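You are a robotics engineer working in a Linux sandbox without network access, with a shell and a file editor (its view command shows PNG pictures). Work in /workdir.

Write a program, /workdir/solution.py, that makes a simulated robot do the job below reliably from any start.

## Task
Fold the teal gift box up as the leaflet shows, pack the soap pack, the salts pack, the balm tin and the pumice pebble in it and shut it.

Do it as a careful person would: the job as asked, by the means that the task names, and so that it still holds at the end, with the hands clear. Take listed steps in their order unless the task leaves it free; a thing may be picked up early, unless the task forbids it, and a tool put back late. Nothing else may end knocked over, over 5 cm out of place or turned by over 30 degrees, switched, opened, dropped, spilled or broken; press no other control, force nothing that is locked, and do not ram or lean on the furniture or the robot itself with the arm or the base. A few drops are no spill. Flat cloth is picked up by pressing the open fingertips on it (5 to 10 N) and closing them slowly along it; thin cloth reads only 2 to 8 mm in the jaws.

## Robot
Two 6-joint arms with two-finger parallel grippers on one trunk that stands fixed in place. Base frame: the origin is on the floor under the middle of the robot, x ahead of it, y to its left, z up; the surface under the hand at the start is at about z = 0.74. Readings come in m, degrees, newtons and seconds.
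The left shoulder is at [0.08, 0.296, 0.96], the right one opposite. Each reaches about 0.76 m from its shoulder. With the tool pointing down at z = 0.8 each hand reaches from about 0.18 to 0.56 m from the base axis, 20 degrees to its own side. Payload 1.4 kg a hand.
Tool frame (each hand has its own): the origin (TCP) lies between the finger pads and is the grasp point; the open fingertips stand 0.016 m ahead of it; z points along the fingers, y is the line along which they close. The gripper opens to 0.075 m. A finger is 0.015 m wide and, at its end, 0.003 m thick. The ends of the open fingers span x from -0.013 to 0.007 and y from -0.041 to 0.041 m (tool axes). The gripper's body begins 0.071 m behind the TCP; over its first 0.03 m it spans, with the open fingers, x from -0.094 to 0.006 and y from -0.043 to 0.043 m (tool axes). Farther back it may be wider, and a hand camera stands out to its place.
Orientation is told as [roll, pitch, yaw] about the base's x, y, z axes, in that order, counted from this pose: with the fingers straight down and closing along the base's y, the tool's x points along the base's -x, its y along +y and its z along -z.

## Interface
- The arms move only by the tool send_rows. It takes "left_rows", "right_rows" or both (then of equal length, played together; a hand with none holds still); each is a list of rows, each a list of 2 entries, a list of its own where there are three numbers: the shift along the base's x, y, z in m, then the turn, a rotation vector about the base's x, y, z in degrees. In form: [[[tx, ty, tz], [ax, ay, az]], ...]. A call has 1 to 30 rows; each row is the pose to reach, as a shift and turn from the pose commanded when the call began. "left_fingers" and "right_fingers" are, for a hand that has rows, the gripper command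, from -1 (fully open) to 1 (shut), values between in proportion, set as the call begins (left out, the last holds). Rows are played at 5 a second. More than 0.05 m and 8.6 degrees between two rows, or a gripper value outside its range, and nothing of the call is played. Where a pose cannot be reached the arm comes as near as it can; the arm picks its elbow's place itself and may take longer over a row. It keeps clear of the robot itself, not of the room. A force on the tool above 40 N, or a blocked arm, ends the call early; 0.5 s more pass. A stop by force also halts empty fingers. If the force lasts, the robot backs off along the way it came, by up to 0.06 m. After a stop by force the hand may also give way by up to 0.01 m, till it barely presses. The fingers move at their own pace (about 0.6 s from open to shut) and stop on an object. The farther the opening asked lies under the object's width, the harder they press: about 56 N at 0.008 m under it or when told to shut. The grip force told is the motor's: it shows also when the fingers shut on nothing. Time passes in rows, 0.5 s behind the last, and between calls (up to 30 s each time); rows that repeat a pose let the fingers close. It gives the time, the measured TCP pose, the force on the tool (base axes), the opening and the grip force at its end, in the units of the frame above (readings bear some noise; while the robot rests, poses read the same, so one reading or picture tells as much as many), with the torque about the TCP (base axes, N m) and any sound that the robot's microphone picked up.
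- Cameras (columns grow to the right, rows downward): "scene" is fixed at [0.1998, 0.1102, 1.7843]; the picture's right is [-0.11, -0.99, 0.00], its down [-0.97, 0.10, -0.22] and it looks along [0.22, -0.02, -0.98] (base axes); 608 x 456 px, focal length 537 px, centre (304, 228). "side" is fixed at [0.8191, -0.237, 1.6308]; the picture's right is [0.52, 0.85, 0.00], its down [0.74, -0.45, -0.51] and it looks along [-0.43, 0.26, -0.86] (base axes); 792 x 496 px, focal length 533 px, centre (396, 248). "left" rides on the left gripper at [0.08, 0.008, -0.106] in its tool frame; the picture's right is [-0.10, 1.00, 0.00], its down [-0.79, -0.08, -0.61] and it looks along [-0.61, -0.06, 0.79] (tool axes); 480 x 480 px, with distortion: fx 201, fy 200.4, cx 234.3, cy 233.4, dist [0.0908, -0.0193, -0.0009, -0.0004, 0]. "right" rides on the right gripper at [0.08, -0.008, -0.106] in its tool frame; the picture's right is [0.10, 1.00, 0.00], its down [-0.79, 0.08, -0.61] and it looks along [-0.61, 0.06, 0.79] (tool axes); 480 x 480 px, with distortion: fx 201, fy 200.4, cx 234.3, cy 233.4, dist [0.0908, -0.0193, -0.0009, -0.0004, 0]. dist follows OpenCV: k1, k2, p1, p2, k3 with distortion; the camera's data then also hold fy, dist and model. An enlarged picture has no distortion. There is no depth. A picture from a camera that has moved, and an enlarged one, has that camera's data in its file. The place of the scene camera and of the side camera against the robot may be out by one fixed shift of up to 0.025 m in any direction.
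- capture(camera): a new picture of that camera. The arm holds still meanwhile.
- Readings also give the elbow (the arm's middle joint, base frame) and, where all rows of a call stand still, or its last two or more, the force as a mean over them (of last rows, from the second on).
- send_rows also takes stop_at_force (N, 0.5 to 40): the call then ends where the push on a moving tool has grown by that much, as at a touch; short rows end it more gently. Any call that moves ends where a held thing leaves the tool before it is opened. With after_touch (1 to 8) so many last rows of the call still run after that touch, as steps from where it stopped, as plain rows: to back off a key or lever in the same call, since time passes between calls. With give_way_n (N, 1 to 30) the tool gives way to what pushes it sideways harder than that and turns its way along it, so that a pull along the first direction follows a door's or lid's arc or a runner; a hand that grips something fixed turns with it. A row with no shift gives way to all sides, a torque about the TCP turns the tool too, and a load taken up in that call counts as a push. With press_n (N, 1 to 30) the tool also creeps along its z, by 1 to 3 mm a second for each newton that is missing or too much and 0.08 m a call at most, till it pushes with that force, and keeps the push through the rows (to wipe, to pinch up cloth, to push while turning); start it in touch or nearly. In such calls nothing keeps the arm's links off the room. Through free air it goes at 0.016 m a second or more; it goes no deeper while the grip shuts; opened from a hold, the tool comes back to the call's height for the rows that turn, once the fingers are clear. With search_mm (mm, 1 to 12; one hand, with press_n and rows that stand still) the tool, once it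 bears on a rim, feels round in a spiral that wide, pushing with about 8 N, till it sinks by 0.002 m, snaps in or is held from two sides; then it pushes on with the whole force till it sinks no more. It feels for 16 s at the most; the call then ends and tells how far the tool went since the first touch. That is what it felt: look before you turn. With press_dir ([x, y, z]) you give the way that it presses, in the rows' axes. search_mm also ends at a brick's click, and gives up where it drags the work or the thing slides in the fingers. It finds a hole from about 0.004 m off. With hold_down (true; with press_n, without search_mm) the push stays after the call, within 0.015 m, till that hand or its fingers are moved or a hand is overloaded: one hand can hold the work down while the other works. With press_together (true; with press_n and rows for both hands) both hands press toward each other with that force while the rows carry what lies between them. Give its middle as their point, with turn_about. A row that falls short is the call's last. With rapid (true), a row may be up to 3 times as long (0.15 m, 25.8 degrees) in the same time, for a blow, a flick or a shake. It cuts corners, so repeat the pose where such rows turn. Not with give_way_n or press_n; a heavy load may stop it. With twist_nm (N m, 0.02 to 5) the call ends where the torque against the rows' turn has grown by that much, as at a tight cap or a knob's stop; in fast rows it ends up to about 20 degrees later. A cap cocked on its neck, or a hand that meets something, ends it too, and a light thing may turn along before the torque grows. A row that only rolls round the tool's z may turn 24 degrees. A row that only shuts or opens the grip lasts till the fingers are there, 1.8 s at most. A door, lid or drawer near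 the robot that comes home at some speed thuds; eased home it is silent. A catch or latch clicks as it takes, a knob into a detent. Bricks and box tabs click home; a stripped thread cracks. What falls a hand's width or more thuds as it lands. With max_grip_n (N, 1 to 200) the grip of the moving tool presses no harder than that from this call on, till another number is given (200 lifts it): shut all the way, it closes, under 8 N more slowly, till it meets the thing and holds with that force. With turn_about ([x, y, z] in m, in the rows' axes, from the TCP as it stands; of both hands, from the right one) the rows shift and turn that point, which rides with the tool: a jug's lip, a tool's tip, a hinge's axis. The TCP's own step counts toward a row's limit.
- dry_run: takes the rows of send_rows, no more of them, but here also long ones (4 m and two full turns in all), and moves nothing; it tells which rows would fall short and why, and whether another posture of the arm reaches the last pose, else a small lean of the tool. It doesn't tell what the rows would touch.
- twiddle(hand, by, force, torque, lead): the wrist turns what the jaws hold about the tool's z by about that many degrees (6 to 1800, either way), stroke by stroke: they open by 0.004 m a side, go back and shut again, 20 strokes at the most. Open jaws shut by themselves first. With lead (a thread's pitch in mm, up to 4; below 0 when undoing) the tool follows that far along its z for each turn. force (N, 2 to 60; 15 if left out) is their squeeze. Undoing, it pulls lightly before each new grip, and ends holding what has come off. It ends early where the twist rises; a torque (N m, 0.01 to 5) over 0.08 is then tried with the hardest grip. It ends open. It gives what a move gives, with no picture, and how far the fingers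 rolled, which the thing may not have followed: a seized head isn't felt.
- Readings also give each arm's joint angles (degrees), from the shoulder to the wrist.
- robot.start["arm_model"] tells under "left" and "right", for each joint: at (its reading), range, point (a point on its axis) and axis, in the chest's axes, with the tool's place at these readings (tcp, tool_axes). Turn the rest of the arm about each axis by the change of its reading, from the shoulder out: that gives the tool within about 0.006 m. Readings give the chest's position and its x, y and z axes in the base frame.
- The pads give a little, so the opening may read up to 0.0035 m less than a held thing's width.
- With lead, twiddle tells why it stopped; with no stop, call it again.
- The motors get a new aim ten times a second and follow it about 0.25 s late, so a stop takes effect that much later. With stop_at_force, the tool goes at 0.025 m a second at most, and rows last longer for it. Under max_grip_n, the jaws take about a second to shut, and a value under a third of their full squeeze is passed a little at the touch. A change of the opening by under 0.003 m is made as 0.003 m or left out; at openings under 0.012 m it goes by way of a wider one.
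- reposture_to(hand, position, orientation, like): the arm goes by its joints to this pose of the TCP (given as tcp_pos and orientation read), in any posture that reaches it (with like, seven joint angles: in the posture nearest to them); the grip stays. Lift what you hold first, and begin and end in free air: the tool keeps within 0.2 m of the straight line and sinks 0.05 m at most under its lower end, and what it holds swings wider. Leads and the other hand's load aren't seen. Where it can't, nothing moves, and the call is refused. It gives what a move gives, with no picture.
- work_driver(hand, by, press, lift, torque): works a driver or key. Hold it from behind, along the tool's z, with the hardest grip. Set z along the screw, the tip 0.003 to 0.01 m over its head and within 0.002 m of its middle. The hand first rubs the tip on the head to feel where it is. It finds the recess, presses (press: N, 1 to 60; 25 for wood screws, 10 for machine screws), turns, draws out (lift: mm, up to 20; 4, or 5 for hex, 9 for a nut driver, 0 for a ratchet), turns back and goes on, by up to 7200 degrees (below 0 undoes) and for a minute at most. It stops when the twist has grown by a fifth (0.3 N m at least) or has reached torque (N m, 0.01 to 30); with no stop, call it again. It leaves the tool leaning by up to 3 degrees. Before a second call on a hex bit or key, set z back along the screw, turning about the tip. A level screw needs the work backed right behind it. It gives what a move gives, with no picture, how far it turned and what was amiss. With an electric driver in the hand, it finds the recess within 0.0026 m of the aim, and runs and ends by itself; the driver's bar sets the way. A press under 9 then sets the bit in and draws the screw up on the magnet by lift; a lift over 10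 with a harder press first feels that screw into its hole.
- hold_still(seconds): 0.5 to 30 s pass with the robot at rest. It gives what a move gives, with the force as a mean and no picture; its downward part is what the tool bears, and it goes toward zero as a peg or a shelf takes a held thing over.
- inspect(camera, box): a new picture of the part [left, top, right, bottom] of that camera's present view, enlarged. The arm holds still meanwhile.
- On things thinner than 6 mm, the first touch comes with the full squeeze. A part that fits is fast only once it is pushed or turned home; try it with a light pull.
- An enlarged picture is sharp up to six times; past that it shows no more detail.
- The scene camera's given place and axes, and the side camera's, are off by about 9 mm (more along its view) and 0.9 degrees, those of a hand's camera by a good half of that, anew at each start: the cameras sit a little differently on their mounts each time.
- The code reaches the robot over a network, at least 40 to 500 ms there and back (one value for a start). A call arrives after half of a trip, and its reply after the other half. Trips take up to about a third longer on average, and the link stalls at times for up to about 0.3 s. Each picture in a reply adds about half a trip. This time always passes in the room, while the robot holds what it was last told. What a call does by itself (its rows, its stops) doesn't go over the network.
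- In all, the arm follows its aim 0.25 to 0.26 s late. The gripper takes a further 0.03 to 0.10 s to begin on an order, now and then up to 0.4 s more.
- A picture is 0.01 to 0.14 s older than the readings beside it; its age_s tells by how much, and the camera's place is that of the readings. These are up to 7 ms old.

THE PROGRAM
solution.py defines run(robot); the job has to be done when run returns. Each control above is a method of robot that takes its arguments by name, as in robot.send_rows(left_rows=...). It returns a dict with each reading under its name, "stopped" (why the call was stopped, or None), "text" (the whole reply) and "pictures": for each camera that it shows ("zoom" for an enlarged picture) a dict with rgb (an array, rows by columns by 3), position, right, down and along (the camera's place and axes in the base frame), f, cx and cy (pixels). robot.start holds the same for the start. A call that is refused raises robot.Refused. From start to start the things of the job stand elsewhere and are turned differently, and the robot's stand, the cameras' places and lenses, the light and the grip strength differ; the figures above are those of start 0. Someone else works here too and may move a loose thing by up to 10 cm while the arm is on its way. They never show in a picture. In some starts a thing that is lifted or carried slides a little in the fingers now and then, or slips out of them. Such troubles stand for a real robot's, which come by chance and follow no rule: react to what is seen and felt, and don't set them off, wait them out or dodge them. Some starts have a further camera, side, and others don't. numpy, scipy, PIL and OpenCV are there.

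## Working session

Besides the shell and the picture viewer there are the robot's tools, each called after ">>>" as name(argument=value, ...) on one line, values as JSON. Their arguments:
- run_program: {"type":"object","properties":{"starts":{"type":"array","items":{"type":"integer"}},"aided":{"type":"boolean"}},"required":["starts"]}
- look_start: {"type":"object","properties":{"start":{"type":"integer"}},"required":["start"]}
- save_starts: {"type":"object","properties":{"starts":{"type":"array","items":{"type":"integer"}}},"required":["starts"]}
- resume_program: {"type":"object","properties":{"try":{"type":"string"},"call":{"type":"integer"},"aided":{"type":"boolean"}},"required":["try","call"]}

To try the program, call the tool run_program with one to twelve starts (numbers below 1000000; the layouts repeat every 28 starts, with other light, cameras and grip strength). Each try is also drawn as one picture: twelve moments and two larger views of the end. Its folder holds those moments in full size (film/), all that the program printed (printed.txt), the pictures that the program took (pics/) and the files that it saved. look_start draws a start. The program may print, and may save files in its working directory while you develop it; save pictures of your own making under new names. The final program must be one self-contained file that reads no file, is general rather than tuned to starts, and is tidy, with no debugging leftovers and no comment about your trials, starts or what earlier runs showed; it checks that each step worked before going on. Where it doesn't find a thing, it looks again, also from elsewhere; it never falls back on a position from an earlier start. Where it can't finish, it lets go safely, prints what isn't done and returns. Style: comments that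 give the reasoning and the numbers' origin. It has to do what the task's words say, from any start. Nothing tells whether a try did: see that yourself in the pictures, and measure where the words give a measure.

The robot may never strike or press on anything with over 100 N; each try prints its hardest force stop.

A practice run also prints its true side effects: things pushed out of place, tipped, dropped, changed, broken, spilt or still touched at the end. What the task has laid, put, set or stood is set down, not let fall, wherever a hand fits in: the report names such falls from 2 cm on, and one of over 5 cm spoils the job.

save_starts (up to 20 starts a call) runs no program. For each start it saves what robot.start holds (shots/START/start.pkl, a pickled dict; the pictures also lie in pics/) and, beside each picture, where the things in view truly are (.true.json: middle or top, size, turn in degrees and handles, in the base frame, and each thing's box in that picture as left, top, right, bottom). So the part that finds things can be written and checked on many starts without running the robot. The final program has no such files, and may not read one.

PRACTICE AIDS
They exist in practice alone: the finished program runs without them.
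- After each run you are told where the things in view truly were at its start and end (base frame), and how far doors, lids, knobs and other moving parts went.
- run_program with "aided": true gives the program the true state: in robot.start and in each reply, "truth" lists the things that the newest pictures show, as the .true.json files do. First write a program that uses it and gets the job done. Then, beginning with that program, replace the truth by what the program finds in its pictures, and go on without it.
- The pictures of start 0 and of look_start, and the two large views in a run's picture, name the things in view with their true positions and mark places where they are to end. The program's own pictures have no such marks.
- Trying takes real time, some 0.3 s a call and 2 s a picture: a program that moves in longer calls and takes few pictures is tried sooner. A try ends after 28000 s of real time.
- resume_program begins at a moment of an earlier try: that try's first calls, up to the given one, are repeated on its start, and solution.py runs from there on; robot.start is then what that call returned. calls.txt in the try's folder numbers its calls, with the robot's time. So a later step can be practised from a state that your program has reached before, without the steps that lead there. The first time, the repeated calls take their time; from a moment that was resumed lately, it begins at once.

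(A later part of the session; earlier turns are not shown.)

>>> run_program(starts=[100,101,102,103,104,105,106,107,108,109,110,111])

```text
start 100: the program ran to its end; ended at 1214 s after 564 calls; force stops 0; side effects: none; picture: runs/096_start100/film.png
truly, at the start (base frame, m): teal gift box middle [0.427, 0.098, 0.741], turned 172.0 degrees; soap pack middle [0.433, 0.443, 0.751], turned -97.0 degrees; teal gift box inside top [0.427, 0.097, 0.743], turned 172.0 degrees; salts pack middle [0.536, -0.265, 0.751], turned 126.0 degrees; balm tin middle [0.386, -0.313, 0.75], turned -168.0 degrees; pumice pebble middle [0.523, 0.4, 0.751], turned -26.0 degrees; teal gift box right lid wing middle [0.282, -0.114, 0.741], turned to 0.0 degrees (shut 90.0, open 0.0); teal gift box lid middle [0.398, -0.126, 0.741], turned to 0.0 degrees (shut 90.0, open 0.0); teal gift box right back ear middle [0.288, 0.0, 0.741], turned to 0.0 degrees (shut 90.0, open 0.0); teal gift box back wall middle [0.412, -0.017, 0.741], turned to -0.0 degrees (shut 90.0, open 0.0); teal gift box lid flap middle [0.384, -0.231, 0.741], turned to 0.0 degrees (shut 90.0, open 0.0); teal gift box left lid wing middle [0.512, -0.144, 0.741], turned to 0.0 degrees (shut 90.0, open 0.0); teal gift box right side middle [0.303, 0.115, 0.741], turned to 0.0 degrees (shut 90.0, open 0.0); teal gift box left back ear middle [0.536, -0.032, 0.741], turned to 0.0 degrees (shut 90.0, open 0.0); teal gift box left side middle [0.552, 0.082, 0.741], turned to 0.0 degrees (shut 90.0, open 0.0); teal gift box right front ear middle [0.318, 0.231, 0.741], turned to -0.0 degrees (shut 90.0, open 0.0)
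truly, at the end (base frame, m): teal gift box middle [0.413, 0.094, 0.741], turned 174.0 degrees; soap pack middle [0.456, 0.121, 0.754], turned 173.0 degrees; teal gift box inside top [0.413, 0.092, 0.743], turned 174.0 degrees; salts pack middle [0.45, 0.048, 0.754], turned 173.0 degrees; balm tin middle [0.367, 0.055, 0.753], turned 95.0 degrees; pumice pebble middle [0.377, 0.132, 0.754], turned -5.0 degrees; teal gift box right front ear middle [0.35, 0.189, 0.766], turned to 89.6 degrees (shut 90.0, open 0.0); teal gift box wall top middle [0.422, 0.182, 0.79], turned to 81.5 degrees (shut 90.0, open 0.0); teal gift box front wall middle [0.423, 0.185, 0.766], turned to 89.5 degrees (shut 90.0, open 0.0); teal gift box inner wall middle [0.422, 0.178, 0.767], turned to 97.6 degrees (shut 90.0, open 0.0); teal gift box lid flap middle [0.422, 0.173, 0.763], turned to 85.5 degrees (shut 90.0, open 0.0); teal gift box left front ear middle [0.494, 0.174, 0.766], turned to 89.6 degrees (shut 90.0, open 0.0); teal gift box right side middle [0.312, 0.104, 0.766], turned to 89.6 degrees (shut 90.0, open 0.0); teal gift box right lid wing middle [0.316, 0.1, 0.767], turned to 90.7 degrees (shut 90.0, open 0.0); teal gift box lid middle [0.412, 0.087, 0.786], turned to 94.3 degrees (shut 90.0, open 0.0)
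truly, parts that move: teal gift box right lid wing turns from 90 (shut) to 0 (open) degrees: 0 at the start, 0 to 155.1 on the way, 90.7 at the end; teal gift box lid turns from 90 (shut) to 0 (open) degrees: 0 at the start, -4.7 to 94.6 on the way, 94.3 at the end; teal gift box right back ear turns from 90 (shut) to 0 (open) degrees: 0 at the start, -19.1 to 156.1 on the way, 90.3 at the end; teal gift box back wall turns from 90 (shut) to 0 (open) degrees: -0 at the start, -2.4 to 90.6 on the way, 87.9 at the end; teal gift box lid flap turns from 90 (shut) to 0 (open) degrees: 0 at the start, 0 to 119.8 on the way, 85.5 at the end; teal gift box left lid wing turns from 90 (shut) to 0 (open) degrees: 0 at the start, 0 to 157.7 on the way, 92.2 at the end; teal gift box right side turns from 90 (shut) to 0 (open) degrees: 0 at the start, 0 to 144.2 on the way, 89.6 at the end; teal gift box left back ear turns from 90 (shut) to 0 (open) degrees: 0 at the start, -31 to 158.1 on the way, 90.3 at the end
The box is folded, packed and shut.

start 101: the program ran to its end; ended at 1224 s after 574 calls; force stops 0; side effects: none; picture: runs/096_start101/film.png
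truly, at the start (base frame, m): teal gift box middle [0.47, 0.074, 0.741], turned 152.0 degrees; soap pack middle [0.42, 0.405, 0.751], turned 177.0 degrees; teal gift box inside top [0.469, 0.072, 0.743], turned 152.0 degrees; salts pack middle [0.589, -0.354, 0.751], turned -65.0 degrees; balm tin middle [0.426, -0.321, 0.75], turned -135.0 degrees; pumice pebble middle [0.534, 0.407, 0.751], turned 178.0 degrees; teal gift box lid middle [0.363, -0.126, 0.741], turned to 0.0 degrees (shut 90.0, open 0.0); teal gift box right lid wing middle [0.26, -0.074, 0.741], turned to 0.0 degrees (shut 90.0, open 0.0); teal gift box back wall middle [0.415, -0.028, 0.741], turned to -0.0 degrees (shut 90.0, open 0.0); teal gift box right back ear middle [0.305, 0.031, 0.741], turned to 0.0 degrees (shut 90.0, open 0.0); teal gift box lid flap middle [0.313, -0.219, 0.741], turned to 0.0 degrees (shut 90.0, open 0.0); teal gift box right side middle [0.359, 0.133, 0.741], turned to 0.0 degrees (shut 90.0, open 0.0); teal gift box left lid wing middle [0.464, -0.183, 0.741], turned to 0.0 degrees (shut 90.0, open 0.0); teal gift box right front ear middle [0.414, 0.237, 0.741], turned to -0.0 degrees (shut 90.0, open 0.0); teal gift box left back ear middle [0.526, -0.087, 0.741], turned to 0.0 degrees (shut 90.0, open 0.0); teal gift box front wall middle [0.524, 0.176, 0.741], turned to -0.0 degrees (shut 90.0, open 0.0)
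truly, at the end (base frame, m): teal gift box middle [0.405, 0.079, 0.741], turned 174.0 degrees; soap pack middle [0.445, 0.111, 0.754], turned 173.0 degrees; teal gift box inside top [0.405, 0.077, 0.743], turned 174.0 degrees; salts pack middle [0.449, 0.027, 0.754], turned -5.0 degrees; balm tin middle [0.364, 0.041, 0.753], turned 129.0 degrees; pumice pebble middle [0.364, 0.117, 0.754], turned 174.0 degrees; teal gift box right front ear middle [0.342, 0.174, 0.766], turned to 89.6 degrees (shut 90.0, open 0.0); teal gift box wall top middle [0.414, 0.167, 0.79], turned to 83.4 degrees (shut 90.0, open 0.0); teal gift box front wall middle [0.415, 0.171, 0.766], turned to 89.4 degrees (shut 90.0, open 0.0); teal gift box inner wall middle [0.414, 0.163, 0.767], turned to 95.7 degrees (shut 90.0, open 0.0); teal gift box lid flap middle [0.413, 0.159, 0.763], turned to 86.3 degrees (shut 90.0, open 0.0); teal gift box left front ear middle [0.486, 0.16, 0.766], turned to 89.6 degrees (shut 90.0, open 0.0); teal gift box right side middle [0.304, 0.089, 0.766], turned to 89.6 degrees (shut 90.0, open 0.0); teal gift box right lid wing middle [0.31, 0.085, 0.767], turned to 94.0 degrees (shut 90.0, open 0.0)
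truly, parts that move: teal gift box lid turns from 90 (shut) to 0 (open) degrees: 0 at the start, -1.7 to 93.6 on the way, 93.6 at the end; teal gift box right lid wing turns from 90 (shut) to 0 (open) degrees: 0 at the start, 0 to 157.7 on the way, 94 at the end; teal gift box back wall turns from 90 (shut) to 0 (open) degrees: -0 at the start, -5.1 to 90.6 on the way, 88.6 at the end; teal gift box right back ear turns from 90 (shut) to 0 (open) degrees: 0 at the start, -21.4 to 156.7 on the way, 91.6 at the end; teal gift box lid flap turns from 90 (shut) to 0 (open) degrees: 0 at the start, 0 to 119.4 on the way, 86.3 at the end; teal gift box right side turns from 90 (shut) to 0 (open) degrees: 0 at the start, 0 to 145.1 on the way, 89.6 at the end; teal gift box left lid wing turns from 90 (shut) to 0 (open) degrees: 0 at the start, 0 to 155.7 on the way, 92.8 at the end; teal gift box right front ear turns from 90 (shut) to 0 (open) degrees: -0 at the start, -21 to 145.5 on the way, 89.6 at the end
The box is folded, packed and shut.

start 102: the program ran to its end; ended at 1295 s after 573 calls; force stops 0; side effects: none; picture: runs/096_start102/film.png
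truly, at the start (base frame, m): teal gift box middle [0.482, 0.116, 0.741], turned 176.0 degrees; soap pack middle [0.49, 0.378, 0.751], turned -66.0 degrees; teal gift box inside top [0.482, 0.114, 0.743], turned 176.0 degrees; salts pack middle [0.614, -0.32, 0.751], turned -153.0 degrees; balm tin middle [0.485, -0.344, 0.75], turned -81.0 degrees; pumice pebble middle [0.597, 0.376, 0.751], turned 65.0 degrees; teal gift box right lid wing middle [0.352, -0.106, 0.741], turned to 0.0 degrees (shut 90.0, open 0.0); teal gift box right back ear middle [0.35, 0.009, 0.741], turned to 0.0 degrees (shut 90.0, open 0.0); teal gift box lid middle [0.468, -0.11, 0.741], turned to 0.0 degrees (shut 90.0, open 0.0); teal gift box lid flap middle [0.461, -0.216, 0.741], turned to 0.0 degrees (shut 90.0, open 0.0); teal gift box back wall middle [0.475, 0.0, 0.741], turned to -0.0 degrees (shut 90.0, open 0.0); teal gift box right side middle [0.357, 0.124, 0.741], turned to 0.0 degrees (shut 90.0, open 0.0); teal gift box left lid wing middle [0.583, -0.121, 0.741], turned to 0.0 degrees (shut 90.0, open 0.0); teal gift box right front ear middle [0.365, 0.241, 0.741], turned to -0.0 degrees (shut 90.0, open 0.0); teal gift box left back ear middle [0.6, -0.007, 0.741], turned to 0.0 degrees (shut 90.0, open 0.0); teal gift box inner wall middle [0.493, 0.286, 0.741], turned to 0.0 degrees (shut 90.0, open 0.0)
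truly, at the end (base frame, m): teal gift box middle [0.422, 0.06, 0.741], turned -177.0 degrees; soap pack middle [0.463, 0.093, 0.754], turned 2.0 degrees; teal gift box inside top [0.422, 0.058, 0.743], turned -177.0 degrees; salts pack middle [0.47, 0.017, 0.754], turned -176.0 degrees; balm tin middle [0.387, 0.014, 0.753], turned -167.0 degrees; pumice pebble middle [0.382, 0.094, 0.754], turned 3.0 degrees; teal gift box right front ear middle [0.345, 0.144, 0.766], turned to 89.6 degrees (shut 90.0, open 0.0); teal gift box wall top middle [0.417, 0.148, 0.79], turned to 80.7 degrees (shut 90.0, open 0.0); teal gift box front wall middle [0.417, 0.152, 0.766], turned to 89.5 degrees (shut 90.0, open 0.0); teal gift box inner wall middle [0.417, 0.145, 0.767], turned to 98.4 degrees (shut 90.0, open 0.0); teal gift box lid flap middle [0.418, 0.14, 0.763], turned to 86.2 degrees (shut 90.0, open 0.0); teal gift box left front ear middle [0.49, 0.152, 0.766], turned to 89.6 degrees (shut 90.0, open 0.0)
truly, parts that move: teal gift box right lid wing turns from 90 (shut) to 0 (open) degrees: 0 at the start, 0 to 158.2 on the way, 92.9 at the end; teal gift box right back ear turns from 90 (shut) to 0 (open) degrees: 0 at the start, -17.4 to 156.7 on the way, 92 at the end; teal gift box lid turns from 90 (shut) to 0 (open) degrees: 0 at the start, -2.1 to 93 on the way, 93 at the end; teal gift box lid flap turns from 90 (shut) to 0 (open) degrees: 0 at the start, 0 to 119.5 on the way, 86.2 at the end; teal gift box back wall turns from 90 (shut) to 0 (open) degrees: -0 at the start, -4.3 to 90.7 on the way, 89.2 at the end; teal gift box right side turns from 90 (shut) to 0 (open) degrees: 0 at the start, 0 to 143.6 on the way, 89.6 at the end; teal gift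 box left lid wing turns from 90 (shut) to 0 (open) degrees: 0 at the start, 0 to 157.2 on the way, 93.8 at the end; teal gift box right front ear turns from 90 (shut) to 0 (open) degrees: -0 at the start, -17 to 144.6 on the way, 89.6 at the end
The box is folded, packed and shut.

start 103: the program ran to its end; ended at 1488 s after 690 calls; force stops 2, the hardest at 42 N; side effects: none; picture: runs/096_start103/film.png
truly, at the start (base frame, m): teal gift box middle [0.47, 0.028, 0.741], turned -168.0 degrees; soap pack middle [0.441, 0.291, 0.751], turned -100.0 degrees; teal gift box inside top [0.47, 0.027, 0.743], turned -168.0 degrees; salts pack middle [0.594, -0.403, 0.751], turned 73.0 degrees; balm tin middle [0.452, -0.427, 0.75], turned 142.0 degrees; pumice pebble middle [0.564, 0.356, 0.751], turned -144.0 degrees; teal gift box right lid wing middle [0.402, -0.22, 0.741], turned to 0.0 degrees (shut 90.0, open 0.0); teal gift box right back ear middle [0.37, -0.11, 0.741], turned to 0.0 degrees (shut 90.0, open 0.0); teal gift box lid middle [0.515, -0.193, 0.741], turned to 0.0 degrees (shut 90.0, open 0.0); teal gift box back wall middle [0.493, -0.085, 0.741], turned to -0.0 degrees (shut 90.0, open 0.0); teal gift box right side middle [0.347, 0.003, 0.741], turned to 0.0 degrees (shut 90.0, open 0.0); teal gift box lid flap middle [0.536, -0.297, 0.741], turned to 0.0 degrees (shut 90.0, open 0.0); teal gift box left lid wing middle [0.629, -0.173, 0.741], turned to 0.0 degrees (shut 90.0, open 0.0); teal gift box left back ear middle [0.616, -0.059, 0.741], turned to 0.0 degrees (shut 90.0, open 0.0); teal gift box right front ear middle [0.324, 0.118, 0.741], turned to -0.0 degrees (shut 90.0, open 0.0); teal gift box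 inner wall middle [0.436, 0.195, 0.741], turned to 0.0 degrees (shut 90.0, open 0.0)
truly, at the end (base frame, m): teal gift box middle [0.416, 0.073, 0.741], turned 178.0 degrees; soap pack middle [0.463, 0.112, 0.754], turned 179.0 degrees; teal gift box inside top [0.416, 0.071, 0.743], turned 178.0 degrees; salts pack middle [0.457, 0.035, 0.754], turned -2.0 degrees; balm tin middle [0.376, 0.031, 0.753], turned 52.0 degrees; pumice pebble middle [0.379, 0.111, 0.754], turned 180.0 degrees; teal gift box right front ear middle [0.346, 0.164, 0.766], turned to 89.6 degrees (shut 90.0, open 0.0); teal gift box wall top middle [0.419, 0.161, 0.79], turned to 79.6 degrees (shut 90.0, open 0.0); teal gift box front wall middle [0.419, 0.165, 0.766], turned to 89.5 degrees (shut 90.0, open 0.0); teal gift box inner wall middle [0.418, 0.158, 0.767], turned to 99.4 degrees (shut 90.0, open 0.0); teal gift box lid flap middle [0.418, 0.154, 0.763], turned to 86.2 degrees (shut 90.0, open 0.0); teal gift box left front ear middle [0.491, 0.159, 0.766], turned to 89.6 degrees (shut 90.0, open 0.0); teal gift box right side middle [0.314, 0.076, 0.766], turned to 89.6 degrees (shut 90.0, open 0.0); teal gift box right lid wing middle [0.319, 0.072, 0.767], turned to 91.3 degrees (shut 90.0, open 0.0)
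truly, parts that move: teal gift box right lid wing turns from 90 (shut) to 0 (open) degrees: 0 at the start, 0 to 155.8 on the way, 91.3 at the end; teal gift box right back ear turns from 90 (shut) to 0 (open) degrees: 0 at the start, -11 to 157 on the way, 91.5 at the end; teal gift box lid turns from 90 (shut) to 0 (open) degrees: 0 at the start, -2.1 to 93.4 on the way, 93.4 at the end; teal gift box back wall turns from 90 (shut) to 0 (open) degrees: -0 at the start, -4.1 to 90.6 on the way, 88.8 at the end; teal gift box right side turns from 90 (shut) to 0 (open) degrees: 0 at the start, 0 to 140.6 on the way, 89.6 at the end; teal gift box lid flap turns from 90 (shut) to 0 (open) degrees: 0 at the start, 0 to 119.7 on the way, 86.2 at the end; teal gift box left lid wing turns from 90 (shut) to 0 (open) degrees: 0 at the start, 0 to 155.7 on the way, 92.7 at the end; teal gift box left back ear turns from 90 (shut) to 0 (open) degrees: 0 at the start, -27.8 to 156.3 on the way, 91.4 at the end
The box is folded, packed and shut.

start 104: the program ran to its end; ended at 688 s after 407 calls; force stops 0; side effects: none; picture: runs/096_start104/film.png
truly, at the start (base frame, m): teal gift box middle [0.484, -0.009, 0.741], turned 153.0 degrees; soap pack middle [0.439, 0.29, 0.751], turned -97.0 degrees; teal gift box inside top [0.483, -0.011, 0.743], turned 153.0 degrees; salts pack middle [0.609, -0.41, 0.751], turned -79.0 degrees; balm tin middle [0.477, -0.455, 0.75], turned 1.0 degrees; pumice pebble middle [0.569, 0.244, 0.751], turned 152.0 degrees; teal gift box right side middle [0.372, 0.048, 0.741], turned to 0.0 degrees (shut 90.0, open 0.0); teal gift box right front ear middle [0.426, 0.152, 0.741], turned to -0.0 degrees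 (shut 90.0, open 0.0); teal gift box right back ear middle [0.32, -0.055, 0.741], turned to 0.0 degrees (shut 90.0, open 0.0); teal gift box front wall middle [0.537, 0.094, 0.741], turned to -0.0 degrees (shut 90.0, open 0.0); teal gift box lid flap middle [0.333, -0.305, 0.741], turned to 0.0 degrees (shut 90.0, open 0.0); teal gift box wall top middle [0.549, 0.118, 0.741], turned to -0.0 degrees (shut 90.0, open 0.0); teal gift box back wall middle [0.431, -0.112, 0.741], turned to -0.0 degrees (shut 90.0, open 0.0); teal gift box inner wall middle [0.561, 0.142, 0.741], turned to 0.0 degrees (shut 90.0, open 0.0); teal gift box right lid wing middle [0.276, -0.161, 0.741], turned to 0.0 degrees (shut 90.0, open 0.0); teal gift box lid middle [0.381, -0.211, 0.741], turned to -0.0 degrees (shut 90.0, open 0.0)
truly, at the end (base frame, m): teal gift box middle [0.41, 0.043, 0.742], turned 174.0 degrees; soap pack middle [0.439, 0.292, 0.751], turned -96.0 degrees; teal gift box inside top [0.41, 0.042, 0.743], turned 174.0 degrees; salts pack middle [0.609, -0.41, 0.751], turned -79.0 degrees; balm tin middle [0.477, -0.455, 0.75], turned 1.0 degrees; pumice pebble middle [0.569, 0.244, 0.751], turned 152.0 degrees; teal gift box lid flap middle [0.376, -0.28, 0.756], turned to 49.4 degrees (shut 90.0, open 0.0); teal gift box right lid wing middle [0.271, -0.172, 0.742], turned to 0.0 degrees (shut 90.0, open 0.0); teal gift box right front ear middle [0.316, 0.171, 0.765], turned to -8.6 degrees (shut 90.0, open 0.0); teal gift box lid middle [0.386, -0.182, 0.741], turned to 0.2 degrees (shut 90.0, open 0.0); teal gift box inner wall middle [0.428, 0.212, 0.742], turned to 0.6 degrees (shut 90.0, open 0.0); teal gift box wall top middle [0.425, 0.186, 0.742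], turned to 0.7 degrees (shut 90.0, open 0.0); teal gift box left lid wing middle [0.501, -0.197, 0.742], turned to 0.1 degrees (shut 90.0, open 0.0); teal gift box front wall middle [0.423, 0.159, 0.742], turned to 0.3 degrees (shut 90.0, open 0.0)
truly, parts that move: teal gift box right side turns from 90 (shut) to 0 (open) degrees: 0 at the start, 0 to 144.9 on the way, 85.6 at the end; teal gift box right front ear turns from 90 (shut) to 0 (open) degrees: -0 at the start, -20.6 to -0 on the way, -8.6 at the end; teal gift box right back ear turns from 90 (shut) to 0 (open) degrees: 0 at the start, -21 to 0 on the way, -9 at the end; teal gift box front wall turns from 90 (shut) to 0 (open) degrees: -0 at the start, -0 to 1.9 on the way, 0.3 at the end; teal gift box lid flap turns from 90 (shut) to 0 (open) degrees: 0 at the start, 0 to 88.9 on the way, 49.4 at the end; teal gift box wall top turns from 90 (shut) to 0 (open) degrees: -0 at the start, -0.1 to 0.8 on the way, 0.7 at the end; teal gift box back wall turns from 90 (shut) to 0 (open) degrees: -0 at the start, -1.8 to 4 on the way, -0.2 at the end; teal gift box inner wall turns from 90 (shut) to 0 (open) degrees: 0 at the start, -0.1 to 0.7 on the way, 0.6 at the end
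Could not turn the far front ear in: the far front ear does not stay folded in.
Could not turn the far front ear in: the far front ear does not stay folded in.
Could not turn the far front ear in: the far front ear does not stay folded in.
Could not turn the far front ear in: the far front ear does not stay folded in.
Not done: turn the far front ear in; turn the near front ear in; turn the far back ear in; turn the near back ear in; crease the inner wall; roll the front wall into its slots; fold the back wall up; fold the lid's far wing; fold the lid's near wing; fold the lid flap; pack the four things; shut the lid.

start 105: the program ran to its end; ended at 1685 s after 746 calls; force stops 4, the hardest at 50 N; side effects: none; picture: runs/096_start105/film.png
truly, at the start (base frame, m): teal gift box middle [0.487, 0.107, 0.741], turned 163.0 degrees; soap pack middle [0.425, 0.346, 0.751], turned -93.0 degrees; teal gift box inside top [0.487, 0.106, 0.743], turned 163.0 degrees; salts pack middle [0.583, -0.395, 0.751], turned 135.0 degrees; balm tin middle [0.486, -0.381, 0.75], turned 177.0 degrees; pumice pebble middle [0.624, 0.339, 0.751], turned 159.0 degrees; teal gift box right lid wing middle [0.31, -0.078, 0.741], turned to 0.0 degrees (shut 90.0, open 0.0); teal gift box lid middle [0.421, -0.109, 0.741], turned to 0.0 degrees (shut 90.0, open 0.0); teal gift box lid flap middle [0.39, -0.21, 0.741], turned to 0.0 degrees (shut 90.0, open 0.0); teal gift box right side middle [0.367, 0.144, 0.741], turned to 0.0 degrees (shut 90.0, open 0.0); teal gift box right back ear middle [0.334, 0.034, 0.741], turned to 0.0 degrees (shut 90.0, open 0.0); teal gift box back wall middle [0.453, -0.003, 0.741], turned to -0.0 degrees (shut 90.0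, open 0.0); teal gift box right front ear middle [0.402, 0.256, 0.741], turned to -0.0 degrees (shut 90.0, open 0.0); teal gift box left lid wing middle [0.531, -0.146, 0.741], turned to 0.0 degrees (shut 90.0, open 0.0); teal gift box front wall middle [0.521, 0.218, 0.741], turned to -0.0 degrees (shut 90.0, open 0.0); teal gift box left back ear middle [0.574, -0.039, 0.741], turned to 0.0 degrees (shut 90.0, open 0.0)
truly, at the end (base frame, m): teal gift box middle [0.432, 0.063, 0.741], turned -179.0 degrees; soap pack middle [0.478, 0.097, 0.754], turned -179.0 degrees; teal gift box inside top [0.432, 0.061, 0.743], turned -179.0 degrees; salts pack middle [0.478, 0.019, 0.754], turned -179.0 degrees; balm tin middle [0.395, 0.018, 0.753], turned 88.0 degrees; pumice pebble middle [0.387, 0.095, 0.754], turned -178.0 degrees; teal gift box right front ear middle [0.357, 0.149, 0.766], turned to 89.6 degrees (shut 90.0, open 0.0); teal gift box wall top middle [0.429, 0.151, 0.79], turned to 84.4 degrees (shut 90.0, open 0.0); teal gift box front wall middle [0.429, 0.154, 0.766], turned to 89.4 degrees (shut 90.0, open 0.0); teal gift box inner wall middle [0.43, 0.147, 0.767], turned to 94.7 degrees (shut 90.0, open 0.0); teal gift box lid flap middle [0.43, 0.143, 0.763], turned to 86.1 degrees (shut 90.0, open 0.0); teal gift box left front ear middle [0.502, 0.153, 0.766], turned to 89.6 degrees (shut 90.0, open 0.0)
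truly, parts that move: teal gift box right lid wing turns from 90 (shut) to 0 (open) degrees: 0 at the start, 0 to 156.9 on the way, 93.4 at the end; teal gift box lid turns from 90 (shut) to 0 (open) degrees: 0 at the start, -1.6 to 92.5 on the way, 91.6 at the end; teal gift box lid flap turns from 90 (shut) to 0 (open) degrees: 0 at the start, 0 to 119 on the way, 86.1 at the end; teal gift box right side turns from 90 (shut) to 0 (open) degrees: 0 at the start, 0 to 144.5 on the way, 89.6 at the end; teal gift box right back ear turns from 90 (shut) to 0 (open) degrees: 0 at the start, -19.7 to 156.5 on the way, 93.7 at the end; teal gift box back wall turns from 90 (shut) to 0 (open) degrees: -0 at the start, -2.7 to 90.7 on the way, 90.6 at the end; teal gift box right front ear turns from 90 (shut) to 0 (open) degrees: -0 at the start, -19.4 to 145.8 on the way, 89.6 at the end; teal gift box left lid wing turns from 90 (shut) to 0 (open) degrees: 0 at the start, -0.1 to 157.2 on the way, 91.9 at the end
Could not fold the lid's near wing: the near wing does not stay folded.
The box is folded, packed and shut.

start 106: the program ran to its end; ended at 1257 s after 551 calls; force stops 0; side effects: none; picture: runs/096_start106/film.png
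truly, at the start (base frame, m): teal gift box middle [0.43, 0.069, 0.741], turned -173.0 degrees; soap pack middle [0.377, 0.339, 0.751], turned -71.0 degrees; teal gift box inside top [0.43, 0.068, 0.743], turned -173.0 degrees; salts pack middle [0.491, -0.369, 0.751], turned -45.0 degrees; balm tin middle [0.377, -0.358, 0.75], turned -64.0 degrees; pumice pebble middle [0.473, 0.397, 0.751], turned 129.0 degrees; teal gift box right back ear middle [0.32, -0.061, 0.741], turned to 0.0 degrees (shut 90.0, open 0.0); teal gift box right front ear middle [0.29, 0.17, 0.741], turned to -0.0 degrees (shut 90.0, open 0.0); teal gift box right side middle [0.305, 0.053, 0.741], turned to 0.0 degrees (shut 90.0, open 0.0); teal gift box right lid wing middle [0.345, -0.173, 0.741], turned to 0.0 degrees (shut 90.0, open 0.0); teal gift box front wall middle [0.415, 0.184, 0.741], turned to -0.0 degrees (shut 90.0, open 0.0); teal gift box wall top middle [0.411, 0.211, 0.741], turned to -0.0 degrees (shut 90.0, open 0.0); teal gift box back wall middle [0.445, -0.046, 0.741], turned to -0.0 degrees (shut 90.0, open 0.0); teal gift box inner wall middle [0.408, 0.238, 0.741], turned to 0.0 degrees (shut 90.0, open 0.0); teal gift box lid middle [0.459, -0.155, 0.741], turned to 0.0 degrees (shut 90.0, open 0.0); teal gift box lid flap middle [0.472, -0.26, 0.741], turned to 0.0 degrees (shut 90.0, open 0.0)
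truly, at the end (base frame, m): teal gift box middle [0.404, 0.09, 0.741], turned 173.0 degrees; soap pack middle [0.451, 0.12, 0.754], turned -7.0 degrees; teal gift box inside top [0.404, 0.089, 0.743], turned 173.0 degrees; salts pack middle [0.439, 0.044, 0.754], turned -7.0 degrees; balm tin middle [0.358, 0.053, 0.753], turned -160.0 degrees; pumice pebble middle [0.367, 0.126, 0.754], turned 173.0 degrees; teal gift box right front ear middle [0.343, 0.187, 0.766], turned to 89.6 degrees (shut 90.0, open 0.0); teal gift box wall top middle [0.415, 0.178, 0.79], turned to 82.9 degrees (shut 90.0, open 0.0); teal gift box front wall middle [0.415, 0.181, 0.766], turned to 89.4 degrees (shut 90.0, open 0.0); teal gift box inner wall middle [0.414, 0.174, 0.767], turned to 96.1 degrees (shut 90.0, open 0.0); teal gift box lid flap middle [0.414, 0.17, 0.764], turned to 86.3 degrees (shut 90.0, open 0.0); teal gift box left front ear middle [0.487, 0.169, 0.766], turned to 89.6 degrees (shut 90.0, open 0.0); teal gift box right side middle [0.303, 0.102, 0.766], turned to 89.5 degrees (shut 90.0, open 0.0); teal gift box right lid wing middle [0.309, 0.098, 0.768], turned to 94.9 degrees (shut 90.0, open 0.0); teal gift box lid middle [0.404, 0.084, 0.786], turned to 93.6 degrees (shut 90.0, open 0.0)
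truly, parts that move: teal gift box right back ear turns from 90 (shut) to 0 (open) degrees: 0 at the start, -9.1 to 156.8 on the way, 90 at the end; teal gift box right front ear turns from 90 (shut) to 0 (open) degrees: -0 at the start, -8.8 to 144.6 on the way, 89.6 at the end; teal gift box right side turns from 90 (shut) to 0 (open) degrees: 0 at the start, 0 to 140.2 on the way, 89.5 at the end; teal gift box right lid wing turns from 90 (shut) to 0 (open) degrees: 0 at the start, 0 to 159.3 on the way, 94.9 at the end; teal gift box front wall turns from 90 (shut) to 0 (open) degrees: -0 at the start, -3.2 to 90.6 on the way, 89.4 at the end; teal gift box wall top turns from 90 (shut) to 0 (open) degrees: -0 at the start, -0 to 87.7 on the way, 82.9 at the end; teal gift box back wall turns from 90 (shut) to 0 (open) degrees: -0 at the start, -2.4 to 90.6 on the way, 88.5 at the end; teal gift box inner wall turns from 90 (shut) to 0 (open) degrees: 0 at the start, 0 to 130.9 on the way, 96.1 at the end
The box is folded, packed and shut.

start 107: the program ran to its end; ended at 1391 s after 576 calls; force stops 0; side effects: none; picture: runs/096_start107/film.png
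truly, at the start (base frame, m): teal gift box middle [0.485, 0.096, 0.741], turned -176.0 degrees; soap pack middle [0.349, 0.397, 0.751], turned -10.0 degrees; teal gift box inside top [0.486, 0.095, 0.743], turned -176.0 degrees; salts pack middle [0.516, -0.351, 0.751], turned 60.0 degrees; balm tin middle [0.389, -0.378, 0.75], turned 165.0 degrees; pumice pebble middle [0.507, 0.388, 0.751], turned 83.0 degrees; teal gift box right front ear middle [0.353, 0.206, 0.741], turned to -0.0 degrees (shut 90.0, open 0.0); teal gift box right back ear middle [0.367, -0.026, 0.741], turned to 0.0 degrees (shut 90.0, open 0.0); teal gift box right side middle [0.36, 0.089, 0.741], turned to 0.0 degrees (shut 90.0, open 0.0); teal gift box right lid wing middle [0.384, -0.14, 0.741], turned to 0.0 degrees (shut 90.0, open 0.0); teal gift box front wall middle [0.478, 0.212, 0.741], turned to -0.0 degrees (shut 90.0, open 0.0); teal gift box wall top middle [0.476, 0.239, 0.741], turned to -0.0 degrees (shut 90.0, open 0.0); teal gift box inner wall middle [0.475, 0.266, 0.741], turned to 0.0 degrees (shut 90.0, open 0.0); teal gift box back wall middle [0.493, -0.019, 0.741], turned to -0.0 degrees (shut 90.0, open 0.0); teal gift box lid middle [0.499, -0.129, 0.741], turned to 0.0 degrees (shut 90.0, open 0.0); teal gift box lid flap middle [0.506, -0.235, 0.741], turned to 0.0 degrees (shut 90.0, open 0.0)
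truly, at the end (base frame, m): teal gift box middle [0.401, 0.056, 0.741], turned 174.0 degrees; soap pack middle [0.445, 0.087, 0.754], turned -8.0 degrees; teal gift box inside top [0.401, 0.054, 0.743], turned 174.0 degrees; salts pack middle [0.438, 0.011, 0.754], turned -6.0 degrees; balm tin middle [0.356, 0.023, 0.753], turned 69.0 degrees; pumice pebble middle [0.36, 0.097, 0.754], turned -6.0 degrees; teal gift box right front ear middle [0.339, 0.152, 0.766], turned to 89.6 degrees (shut 90.0, open 0.0); teal gift box wall top middle [0.411, 0.144, 0.79], turned to 83.9 degrees (shut 90.0, open 0.0); teal gift box front wall middle [0.411, 0.147, 0.766], turned to 89.4 degrees (shut 90.0, open 0.0); teal gift box inner wall middle [0.41, 0.14, 0.767], turned to 95.2 degrees (shut 90.0, open 0.0); teal gift box lid flap middle [0.41, 0.136, 0.764], turned to 86.4 degrees (shut 90.0, open 0.0); teal gift box left front ear middle [0.483, 0.136, 0.766], turned to 89.6 degrees (shut 90.0, open 0.0)
truly, parts that move: teal gift box right front ear turns from 90 (shut) to 0 (open) degrees: -0 at the start, -19 to 146 on the way, 89.6 at the end; teal gift box right back ear turns from 90 (shut) to 0 (open) degrees: 0 at the start, -19.4 to 157.3 on the way, 91.1 at the end; teal gift box right side turns from 90 (shut) to 0 (open) degrees: 0 at the start, 0 to 144.3 on the way, 89.5 at the end; teal gift box right lid wing turns from 90 (shut) to 0 (open) degrees: 0 at the start, 0 to 156.4 on the way, 93 at the end; teal gift box front wall turns from 90 (shut) to 0 (open) degrees: -0 at the start, -0.9 to 90.6 on the way, 89.4 at the end; teal gift box wall top turns from 90 (shut) to 0 (open) degrees: -0 at the start, -0 to 88.5 on the way, 83.9 at the end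; teal gift box inner wall turns from 90 (shut) to 0 (open) degrees: 0 at the start, 0 to 133.2 on the way, 95.2 at the end; teal gift box back wall turns from 90 (shut) to 0 (open) degrees: -0 at the start, -2.1 to 90.6 on the way, 88.6 at the end
The box is folded, packed and shut.

start 108: the program ran to its end; ended at 1318 s after 564 calls; force stops 0; side effects: none; picture: runs/096_start108/film.png
truly, at the start (base frame, m): teal gift box middle [0.494, 0.148, 0.741], turned 165.0 degrees; soap pack middle [0.398, 0.403, 0.751], turned -25.0 degrees; teal gift box inside top [0.494, 0.146, 0.743], turned 165.0 degrees; salts pack middle [0.584, -0.344, 0.751], turned -178.0 degrees; balm tin middle [0.476, -0.36, 0.75], turned 24.0 degrees; pumice pebble middle [0.586, 0.394, 0.751], turned -68.0 degrees; teal gift box right lid wing middle [0.323, -0.043, 0.741], turned to 0.0 degrees (shut 90.0, open 0.0); teal gift box lid flap middle [0.408, -0.173, 0.741], turned to 0.0 degrees (shut 90.0, open 0.0); teal gift box lid middle [0.435, -0.071, 0.741], turned to 0.0 degrees (shut 90.0, open 0.0); teal gift box right back ear middle [0.343, 0.069, 0.741], turned to 0.0 degrees (shut 90.0, open 0.0); teal gift box back wall middle [0.464, 0.036, 0.741], turned to -0.0 degrees (shut 90.0, open 0.0); teal gift box left lid wing middle [0.546, -0.104, 0.741], turned to 0.0 degrees (shut 90.0, open 0.0); teal gift box right front ear middle [0.404, 0.294, 0.741], turned to -0.0 degrees (shut 90.0, open 0.0); teal gift box left back ear middle [0.585, 0.004, 0.741], turned to 0.0 degrees (shut 90.0, open 0.0); teal gift box right side middle [0.373, 0.181, 0.741], turned to 0.0 degrees (shut 90.0, open 0.0); teal gift box inner wall middle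 [0.538, 0.312, 0.741], turned to 0.0 degrees (shut 90.0, open 0.0)
truly, at the end (base frame, m): teal gift box middle [0.423, 0.057, 0.741], turned -177.0 degrees; soap pack middle [0.462, 0.093, 0.754], turned 2.0 degrees; teal gift box inside top [0.423, 0.055, 0.743], turned -177.0 degrees; salts pack middle [0.469, 0.022, 0.754], turned -177.0 degrees; balm tin middle [0.381, 0.014, 0.753], turned -64.0 degrees; pumice pebble middle [0.379, 0.09, 0.754], turned 1.0 degrees; teal gift box right front ear middle [0.346, 0.142, 0.766], turned to 89.6 degrees (shut 90.0, open 0.0); teal gift box wall top middle [0.419, 0.145, 0.79], turned to 81.4 degrees (shut 90.0, open 0.0); teal gift box front wall middle [0.419, 0.149, 0.766], turned to 89.5 degrees (shut 90.0, open 0.0); teal gift box inner wall middle [0.419, 0.141, 0.767], turned to 97.7 degrees (shut 90.0, open 0.0); teal gift box lid flap middle [0.419, 0.137, 0.763], turned to 86.2 degrees (shut 90.0, open 0.0); teal gift box left front ear middle [0.491, 0.148, 0.766], turned to 89.6 degrees (shut 90.0, open 0.0)
truly, parts that move: teal gift box right lid wing turns from 90 (shut) to 0 (open) degrees: 0 at the start, 0 to 156.5 on the way, 93.4 at the end; teal gift box lid flap turns from 90 (shut) to 0 (open) degrees: 0 at the start, 0 to 120 on the way, 86.2 at the end; teal gift box lid turns from 90 (shut) to 0 (open) degrees: 0 at the start, -2.6 to 93.7 on the way, 93.7 at the end; teal gift box right back ear turns from 90 (shut) to 0 (open) degrees: 0 at the start, -21.9 to 156.7 on the way, 92.3 at the end; teal gift box back wall turns from 90 (shut) to 0 (open) degrees: -0 at the start, -2.6 to 90.6 on the way, 88.5 at the end; teal gift box left lid wing turns from 90 (shut) to 0 (open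) degrees: 0 at the start, 0 to 157.2 on the way, 93.7 at the end; teal gift box right front ear turns from 90 (shut) to 0 (open) degrees: -0 at the start, -21.5 to 145.9 on the way, 89.6 at the end; teal gift box left back ear turns from 90 (shut) to 0 (open) degrees: 0 at the start, -27.8 to 156.3 on the way, 92.1 at the end
The box is folded, packed and shut.

start 109: the program ran to its end; ended at 1419 s after 639 calls; force stops 0; side effects: none; picture: runs/096_start109/film.png
truly, at the start (base frame, m): teal gift box middle [0.489, 0.01, 0.741], turned 149.0 degrees; soap pack middle [0.427, 0.257, 0.751], turned -25.0 degrees; teal gift box inside top [0.488, 0.008, 0.743], turned 149.0 degrees; salts pack middle [0.594, -0.414, 0.751], turned -87.0 degrees; balm tin middle [0.393, -0.455, 0.75], turned 139.0 degrees; pumice pebble middle [0.55, 0.279, 0.751], turned -170.0 degrees; teal gift box lid flap middle [0.319, -0.276, 0.741], turned to 0.0 degrees (shut 90.0, open 0.0); teal gift box lid middle [0.373, -0.185, 0.741], turned to -0.0 degrees (shut 90.0, open 0.0); teal gift box right side middle [0.381, 0.074, 0.741], turned to 0.0 degrees (shut 90.0, open 0.0); teal gift box right lid wing middle [0.272, -0.128, 0.741], turned to 0.0 degrees (shut 90.0, open 0.0); teal gift box right front ear middle [0.441, 0.175, 0.741], turned to -0.0 degrees (shut 90.0, open 0.0); teal gift box left lid wing middle [0.471, -0.246, 0.741], turned to 0.0 degrees (shut 90.0, open 0.0); teal gift box right back ear middle [0.322, -0.025, 0.741], turned to 0.0 degrees (shut 90.0, open 0.0); teal gift box back wall middle [0.429, -0.09, 0.741], turned to -0.0 degrees (shut 90.0, open 0.0); teal gift box left back ear middle [0.537, -0.153, 0.741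], turned to 0.0 degrees (shut 90.0, open 0.0); teal gift box front wall middle [0.548, 0.109, 0.741], turned to -0.0 degrees (shut 90.0, open 0.0)
truly, at the end (base frame, m): teal gift box middle [0.454, 0.051, 0.741], turned 176.0 degrees; soap pack middle [0.498, 0.081, 0.754], turned 175.0 degrees; teal gift box inside top [0.454, 0.05, 0.743], turned 176.0 degrees; salts pack middle [0.494, 0.003, 0.754], turned -5.0 degrees; balm tin middle [0.411, 0.013, 0.753], turned 75.0 degrees; pumice pebble middle [0.418, 0.088, 0.754], turned 177.0 degrees; teal gift box right front ear middle [0.389, 0.145, 0.766], turned to 89.6 degrees (shut 90.0, open 0.0); teal gift box wall top middle [0.461, 0.14, 0.79], turned to 86.6 degrees (shut 90.0, open 0.0); teal gift box front wall middle [0.461, 0.143, 0.766], turned to 89.4 degrees (shut 90.0, open 0.0); teal gift box inner wall middle [0.461, 0.136, 0.766], turned to 92.5 degrees (shut 90.0, open 0.0); teal gift box lid flap middle [0.46, 0.132, 0.763], turned to 85.6 degrees (shut 90.0, open 0.0)
truly, parts that move: teal gift box lid flap turns from 90 (shut) to 0 (open) degrees: 0 at the start, 0 to 119.9 on the way, 85.6 at the end; teal gift box lid turns from 90 (shut) to 0 (open) degrees: -0 at the start, -2 to 94.6 on the way, 94.2 at the end; teal gift box right side turns from 90 (shut) to 0 (open) degrees: 0 at the start, 0 to 145.9 on the way, 89.6 at the end; teal gift box right lid wing turns from 90 (shut) to 0 (open) degrees: 0 at the start, 0 to 157.9 on the way, 88.8 at the end; teal gift box right front ear turns from 90 (shut) to 0 (open) degrees: -0 at the start, -23.1 to 146.3 on the way, 89.6 at the end; teal gift box left lid wing turns from 90 (shut) to 0 (open) degrees: 0 at the start,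 0 to 156.5 on the way, 92.8 at the end; teal gift box right back ear turns from 90 (shut) to 0 (open) degrees: 0 at the start, -23.5 to 156.4 on the way, 90.4 at the end; teal gift box back wall turns from 90 (shut) to 0 (open) degrees: -0 at the start, -1.9 to 90.6 on the way, 88 at the end
The box is folded, packed and shut.

start 110: the program ran to its end; ended at 1301 s after 597 calls; force stops 0; side effects: none; picture: runs/096_start110/film.png
truly, at the start (base frame, m): teal gift box middle [0.481, 0.0, 0.741], turned 168.0 degrees; soap pack middle [0.454, 0.293, 0.751], turned 50.0 degrees; teal gift box inside top [0.481, -0.002, 0.743], turned 168.0 degrees; salts pack middle [0.574, -0.419, 0.751], turned -63.0 degrees; balm tin middle [0.457, -0.421, 0.75], turned -121.0 degrees; pumice pebble middle [0.595, 0.282, 0.751], turned 142.0 degrees; teal gift box right front ear middle [0.383, 0.141, 0.741], turned to -0.0 degrees (shut 90.0, open 0.0); teal gift box right side middle [0.358, 0.026, 0.741], turned to 0.0 degrees (shut 90.0, open 0.0); teal gift box right lid wing middle [0.32, -0.2, 0.741], turned to 0.0 degrees (shut 90.0, open 0.0); teal gift box right back ear middle [0.334, -0.087, 0.741], turned to 0.0 degrees (shut 90.0, open 0.0); teal gift box front wall middle [0.505, 0.113, 0.741], turned to -0.0 degrees (shut 90.0, open 0.0); teal gift box lid middle [0.433, -0.222, 0.741], turned to 0.0 degrees (shut 90.0, open 0.0); teal gift box wall top middle [0.511, 0.139, 0.741], turned to -0.0 degrees (shut 90.0, open 0.0); teal gift box back wall middle [0.457, -0.114, 0.741], turned to -0.0 degrees (shut 90.0, open 0.0); teal gift box inner wall middle [0.517, 0.166, 0.741], turned to 0.0 degrees (shut 90.0, open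 0.0); teal gift box lid flap middle [0.411, -0.325, 0.741], turned to 0.0 degrees (shut 90.0, open 0.0)
truly, at the end (base frame, m): teal gift box middle [0.393, 0.055, 0.741], turned -169.0 degrees; soap pack middle [0.425, 0.097, 0.754], turned 11.0 degrees; teal gift box inside top [0.393, 0.053, 0.743], turned -169.0 degrees; salts pack middle [0.441, 0.019, 0.754], turned 11.0 degrees; balm tin middle [0.362, 0.011, 0.753], turned 159.0 degrees; pumice pebble middle [0.344, 0.081, 0.754], turned -169.0 degrees; teal gift box wall top middle [0.376, 0.142, 0.79], turned to 81.7 degrees (shut 90.0, open 0.0); teal gift box front wall middle [0.375, 0.145, 0.766], turned to 89.5 degrees (shut 90.0, open 0.0); teal gift box right front ear middle [0.305, 0.128, 0.766], turned to 89.6 degrees (shut 90.0, open 0.0); teal gift box inner wall middle [0.377, 0.138, 0.767], turned to 97.4 degrees (shut 90.0, open 0.0); teal gift box lid flap middle [0.377, 0.134, 0.763], turned to 85.8 degrees (shut 90.0, open 0.0); teal gift box left front ear middle [0.447, 0.155, 0.766], turned to 89.6 degrees (shut 90.0, open 0.0)
truly, parts that move: teal gift box right front ear turns from 90 (shut) to 0 (open) degrees: -0 at the start, -16.2 to 144.6 on the way, 89.6 at the end; teal gift box right side turns from 90 (shut) to 0 (open) degrees: 0 at the start, 0 to 143.3 on the way, 89.6 at the end; teal gift box right lid wing turns from 90 (shut) to 0 (open) degrees: 0 at the start, 0 to 155.3 on the way, 90.7 at the end; teal gift box right back ear turns from 90 (shut) to 0 (open) degrees: 0 at the start, -16.7 to 156.9 on the way, 90.7 at the end; teal gift box front wall turns from 90 (shut) to 0 (open) degrees: -0 at the start, -2.3 to 90.6 on the way, 89.5 at the end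; teal gift box lid turns from 90 (shut) to 0 (open) degrees: 0 at the start, -2 to 94.5 on the way, 91.7 at the end; teal gift box wall top turns from 90 (shut) to 0 (open) degrees: -0 at the start, -0 to 85.8 on the way, 81.7 at the end; teal gift box back wall turns from 90 (shut) to 0 (open) degrees: -0 at the start, -4 to 90.6 on the way, 90.5 at the end
The box is folded, packed and shut.

start 111: the program ran to its end; ended at 1326 s after 535 calls; force stops 0; side effects: none; picture: runs/096_start111/film.png
truly, at the start (base frame, m): teal gift box middle [0.381, 0.013, 0.741], turned 159.0 degrees; soap pack middle [0.388, 0.34, 0.751], turned -32.0 degrees; teal gift box inside top [0.381, 0.012, 0.743], turned 159.0 degrees; salts pack middle [0.497, -0.417, 0.751], turned -178.0 degrees; balm tin middle [0.358, -0.378, 0.75], turned -160.0 degrees; pumice pebble middle [0.513, 0.315, 0.751], turned 11.0 degrees; teal gift box right front ear middle [0.306, 0.168, 0.741], turned to -0.0 degrees (shut 90.0, open 0.0); teal gift box back wall middle [0.34, -0.095, 0.741], turned to -0.0 degrees (shut 90.0, open 0.0); teal gift box lid middle [0.301, -0.198, 0.741], turned to 0.0 degrees (shut 90.0, open 0.0); teal gift box right side middle [0.264, 0.058, 0.741], turned to 0.0 degrees (shut 90.0, open 0.0); teal gift box front wall middle [0.423, 0.122, 0.741], turned to -0.0 degrees (shut 90.0, open 0.0); teal gift box right lid wing middle [0.191, -0.16, 0.741], turned to 0.0 degrees (shut 90.0, open 0.0); teal gift box wall top middle [0.432, 0.147, 0.741], turned to -0.0 degrees (shut 90.0, open 0.0); teal gift box right back ear middle [0.223, -0.05, 0.741], turned to 0.0 degrees (shut 90.0, open 0.0); teal gift box inner wall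 middle [0.442, 0.172, 0.741], turned to 0.0 degrees (shut 90.0, open 0.0); teal gift box left lid wing middle [0.408, -0.242, 0.741], turned to 0.0 degrees (shut 90.0, open 0.0)
truly, at the end (base frame, m): teal gift box middle [0.416, 0.07, 0.741], turned 178.0 degrees; soap pack middle [0.456, 0.105, 0.754], turned -3.0 degrees; teal gift box inside top [0.416, 0.068, 0.743], turned 178.0 degrees; salts pack middle [0.457, 0.026, 0.754], turned 178.0 degrees; balm tin middle [0.373, 0.028, 0.753], turned 108.0 degrees; pumice pebble middle [0.379, 0.11, 0.754], turned -2.0 degrees; teal gift box right front ear middle [0.348, 0.161, 0.766], turned to 89.6 degrees (shut 90.0, open 0.0); teal gift box wall top middle [0.42, 0.158, 0.79], turned to 85.5 degrees (shut 90.0, open 0.0); teal gift box front wall middle [0.42, 0.162, 0.766], turned to 89.4 degrees (shut 90.0, open 0.0); teal gift box inner wall middle [0.42, 0.154, 0.766], turned to 93.6 degrees (shut 90.0, open 0.0); teal gift box lid flap middle [0.42, 0.15, 0.763], turned to 85.5 degrees (shut 90.0, open 0.0); teal gift box left front ear middle [0.493, 0.155, 0.766], turned to 89.6 degrees (shut 90.0, open 0.0)
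truly, parts that move: teal gift box right front ear turns from 90 (shut) to 0 (open) degrees: -0 at the start, -22.5 to 146.6 on the way, 89.6 at the end; teal gift box back wall turns from 90 (shut) to 0 (open) degrees: -0 at the start, -1.7 to 90.6 on the way, 87.9 at the end; teal gift box lid turns from 90 (shut) to 0 (open) degrees: 0 at the start, -2 to 94.6 on the way, 94.3 at the end; teal gift box right side turns from 90 (shut) to 0 (open) degrees: 0 at the start, 0 to 145.7 on the way, 89.6 at the end; teal gift box front wall turns from 90 (shut) to 0 (open) degrees: -0 at the start, -3 to 90.6 on the way, 89.4 at the end; teal gift box right lid wing turns from 90 (shut) to 0 (open) degrees: 0 at the start, 0 to 160.4 on the way, 95.5 at the end; teal gift box wall top turns from 90 (shut) to 0 (open) degrees: -0 at the start, -0 to 89.7 on the way, 85.5 at the end; teal gift box right back ear turns from 90 (shut) to 0 (open) degrees: 0 at the start, -22.9 to 156.4 on the way, 90.1 at the end
The box is folded, packed and shut.
```

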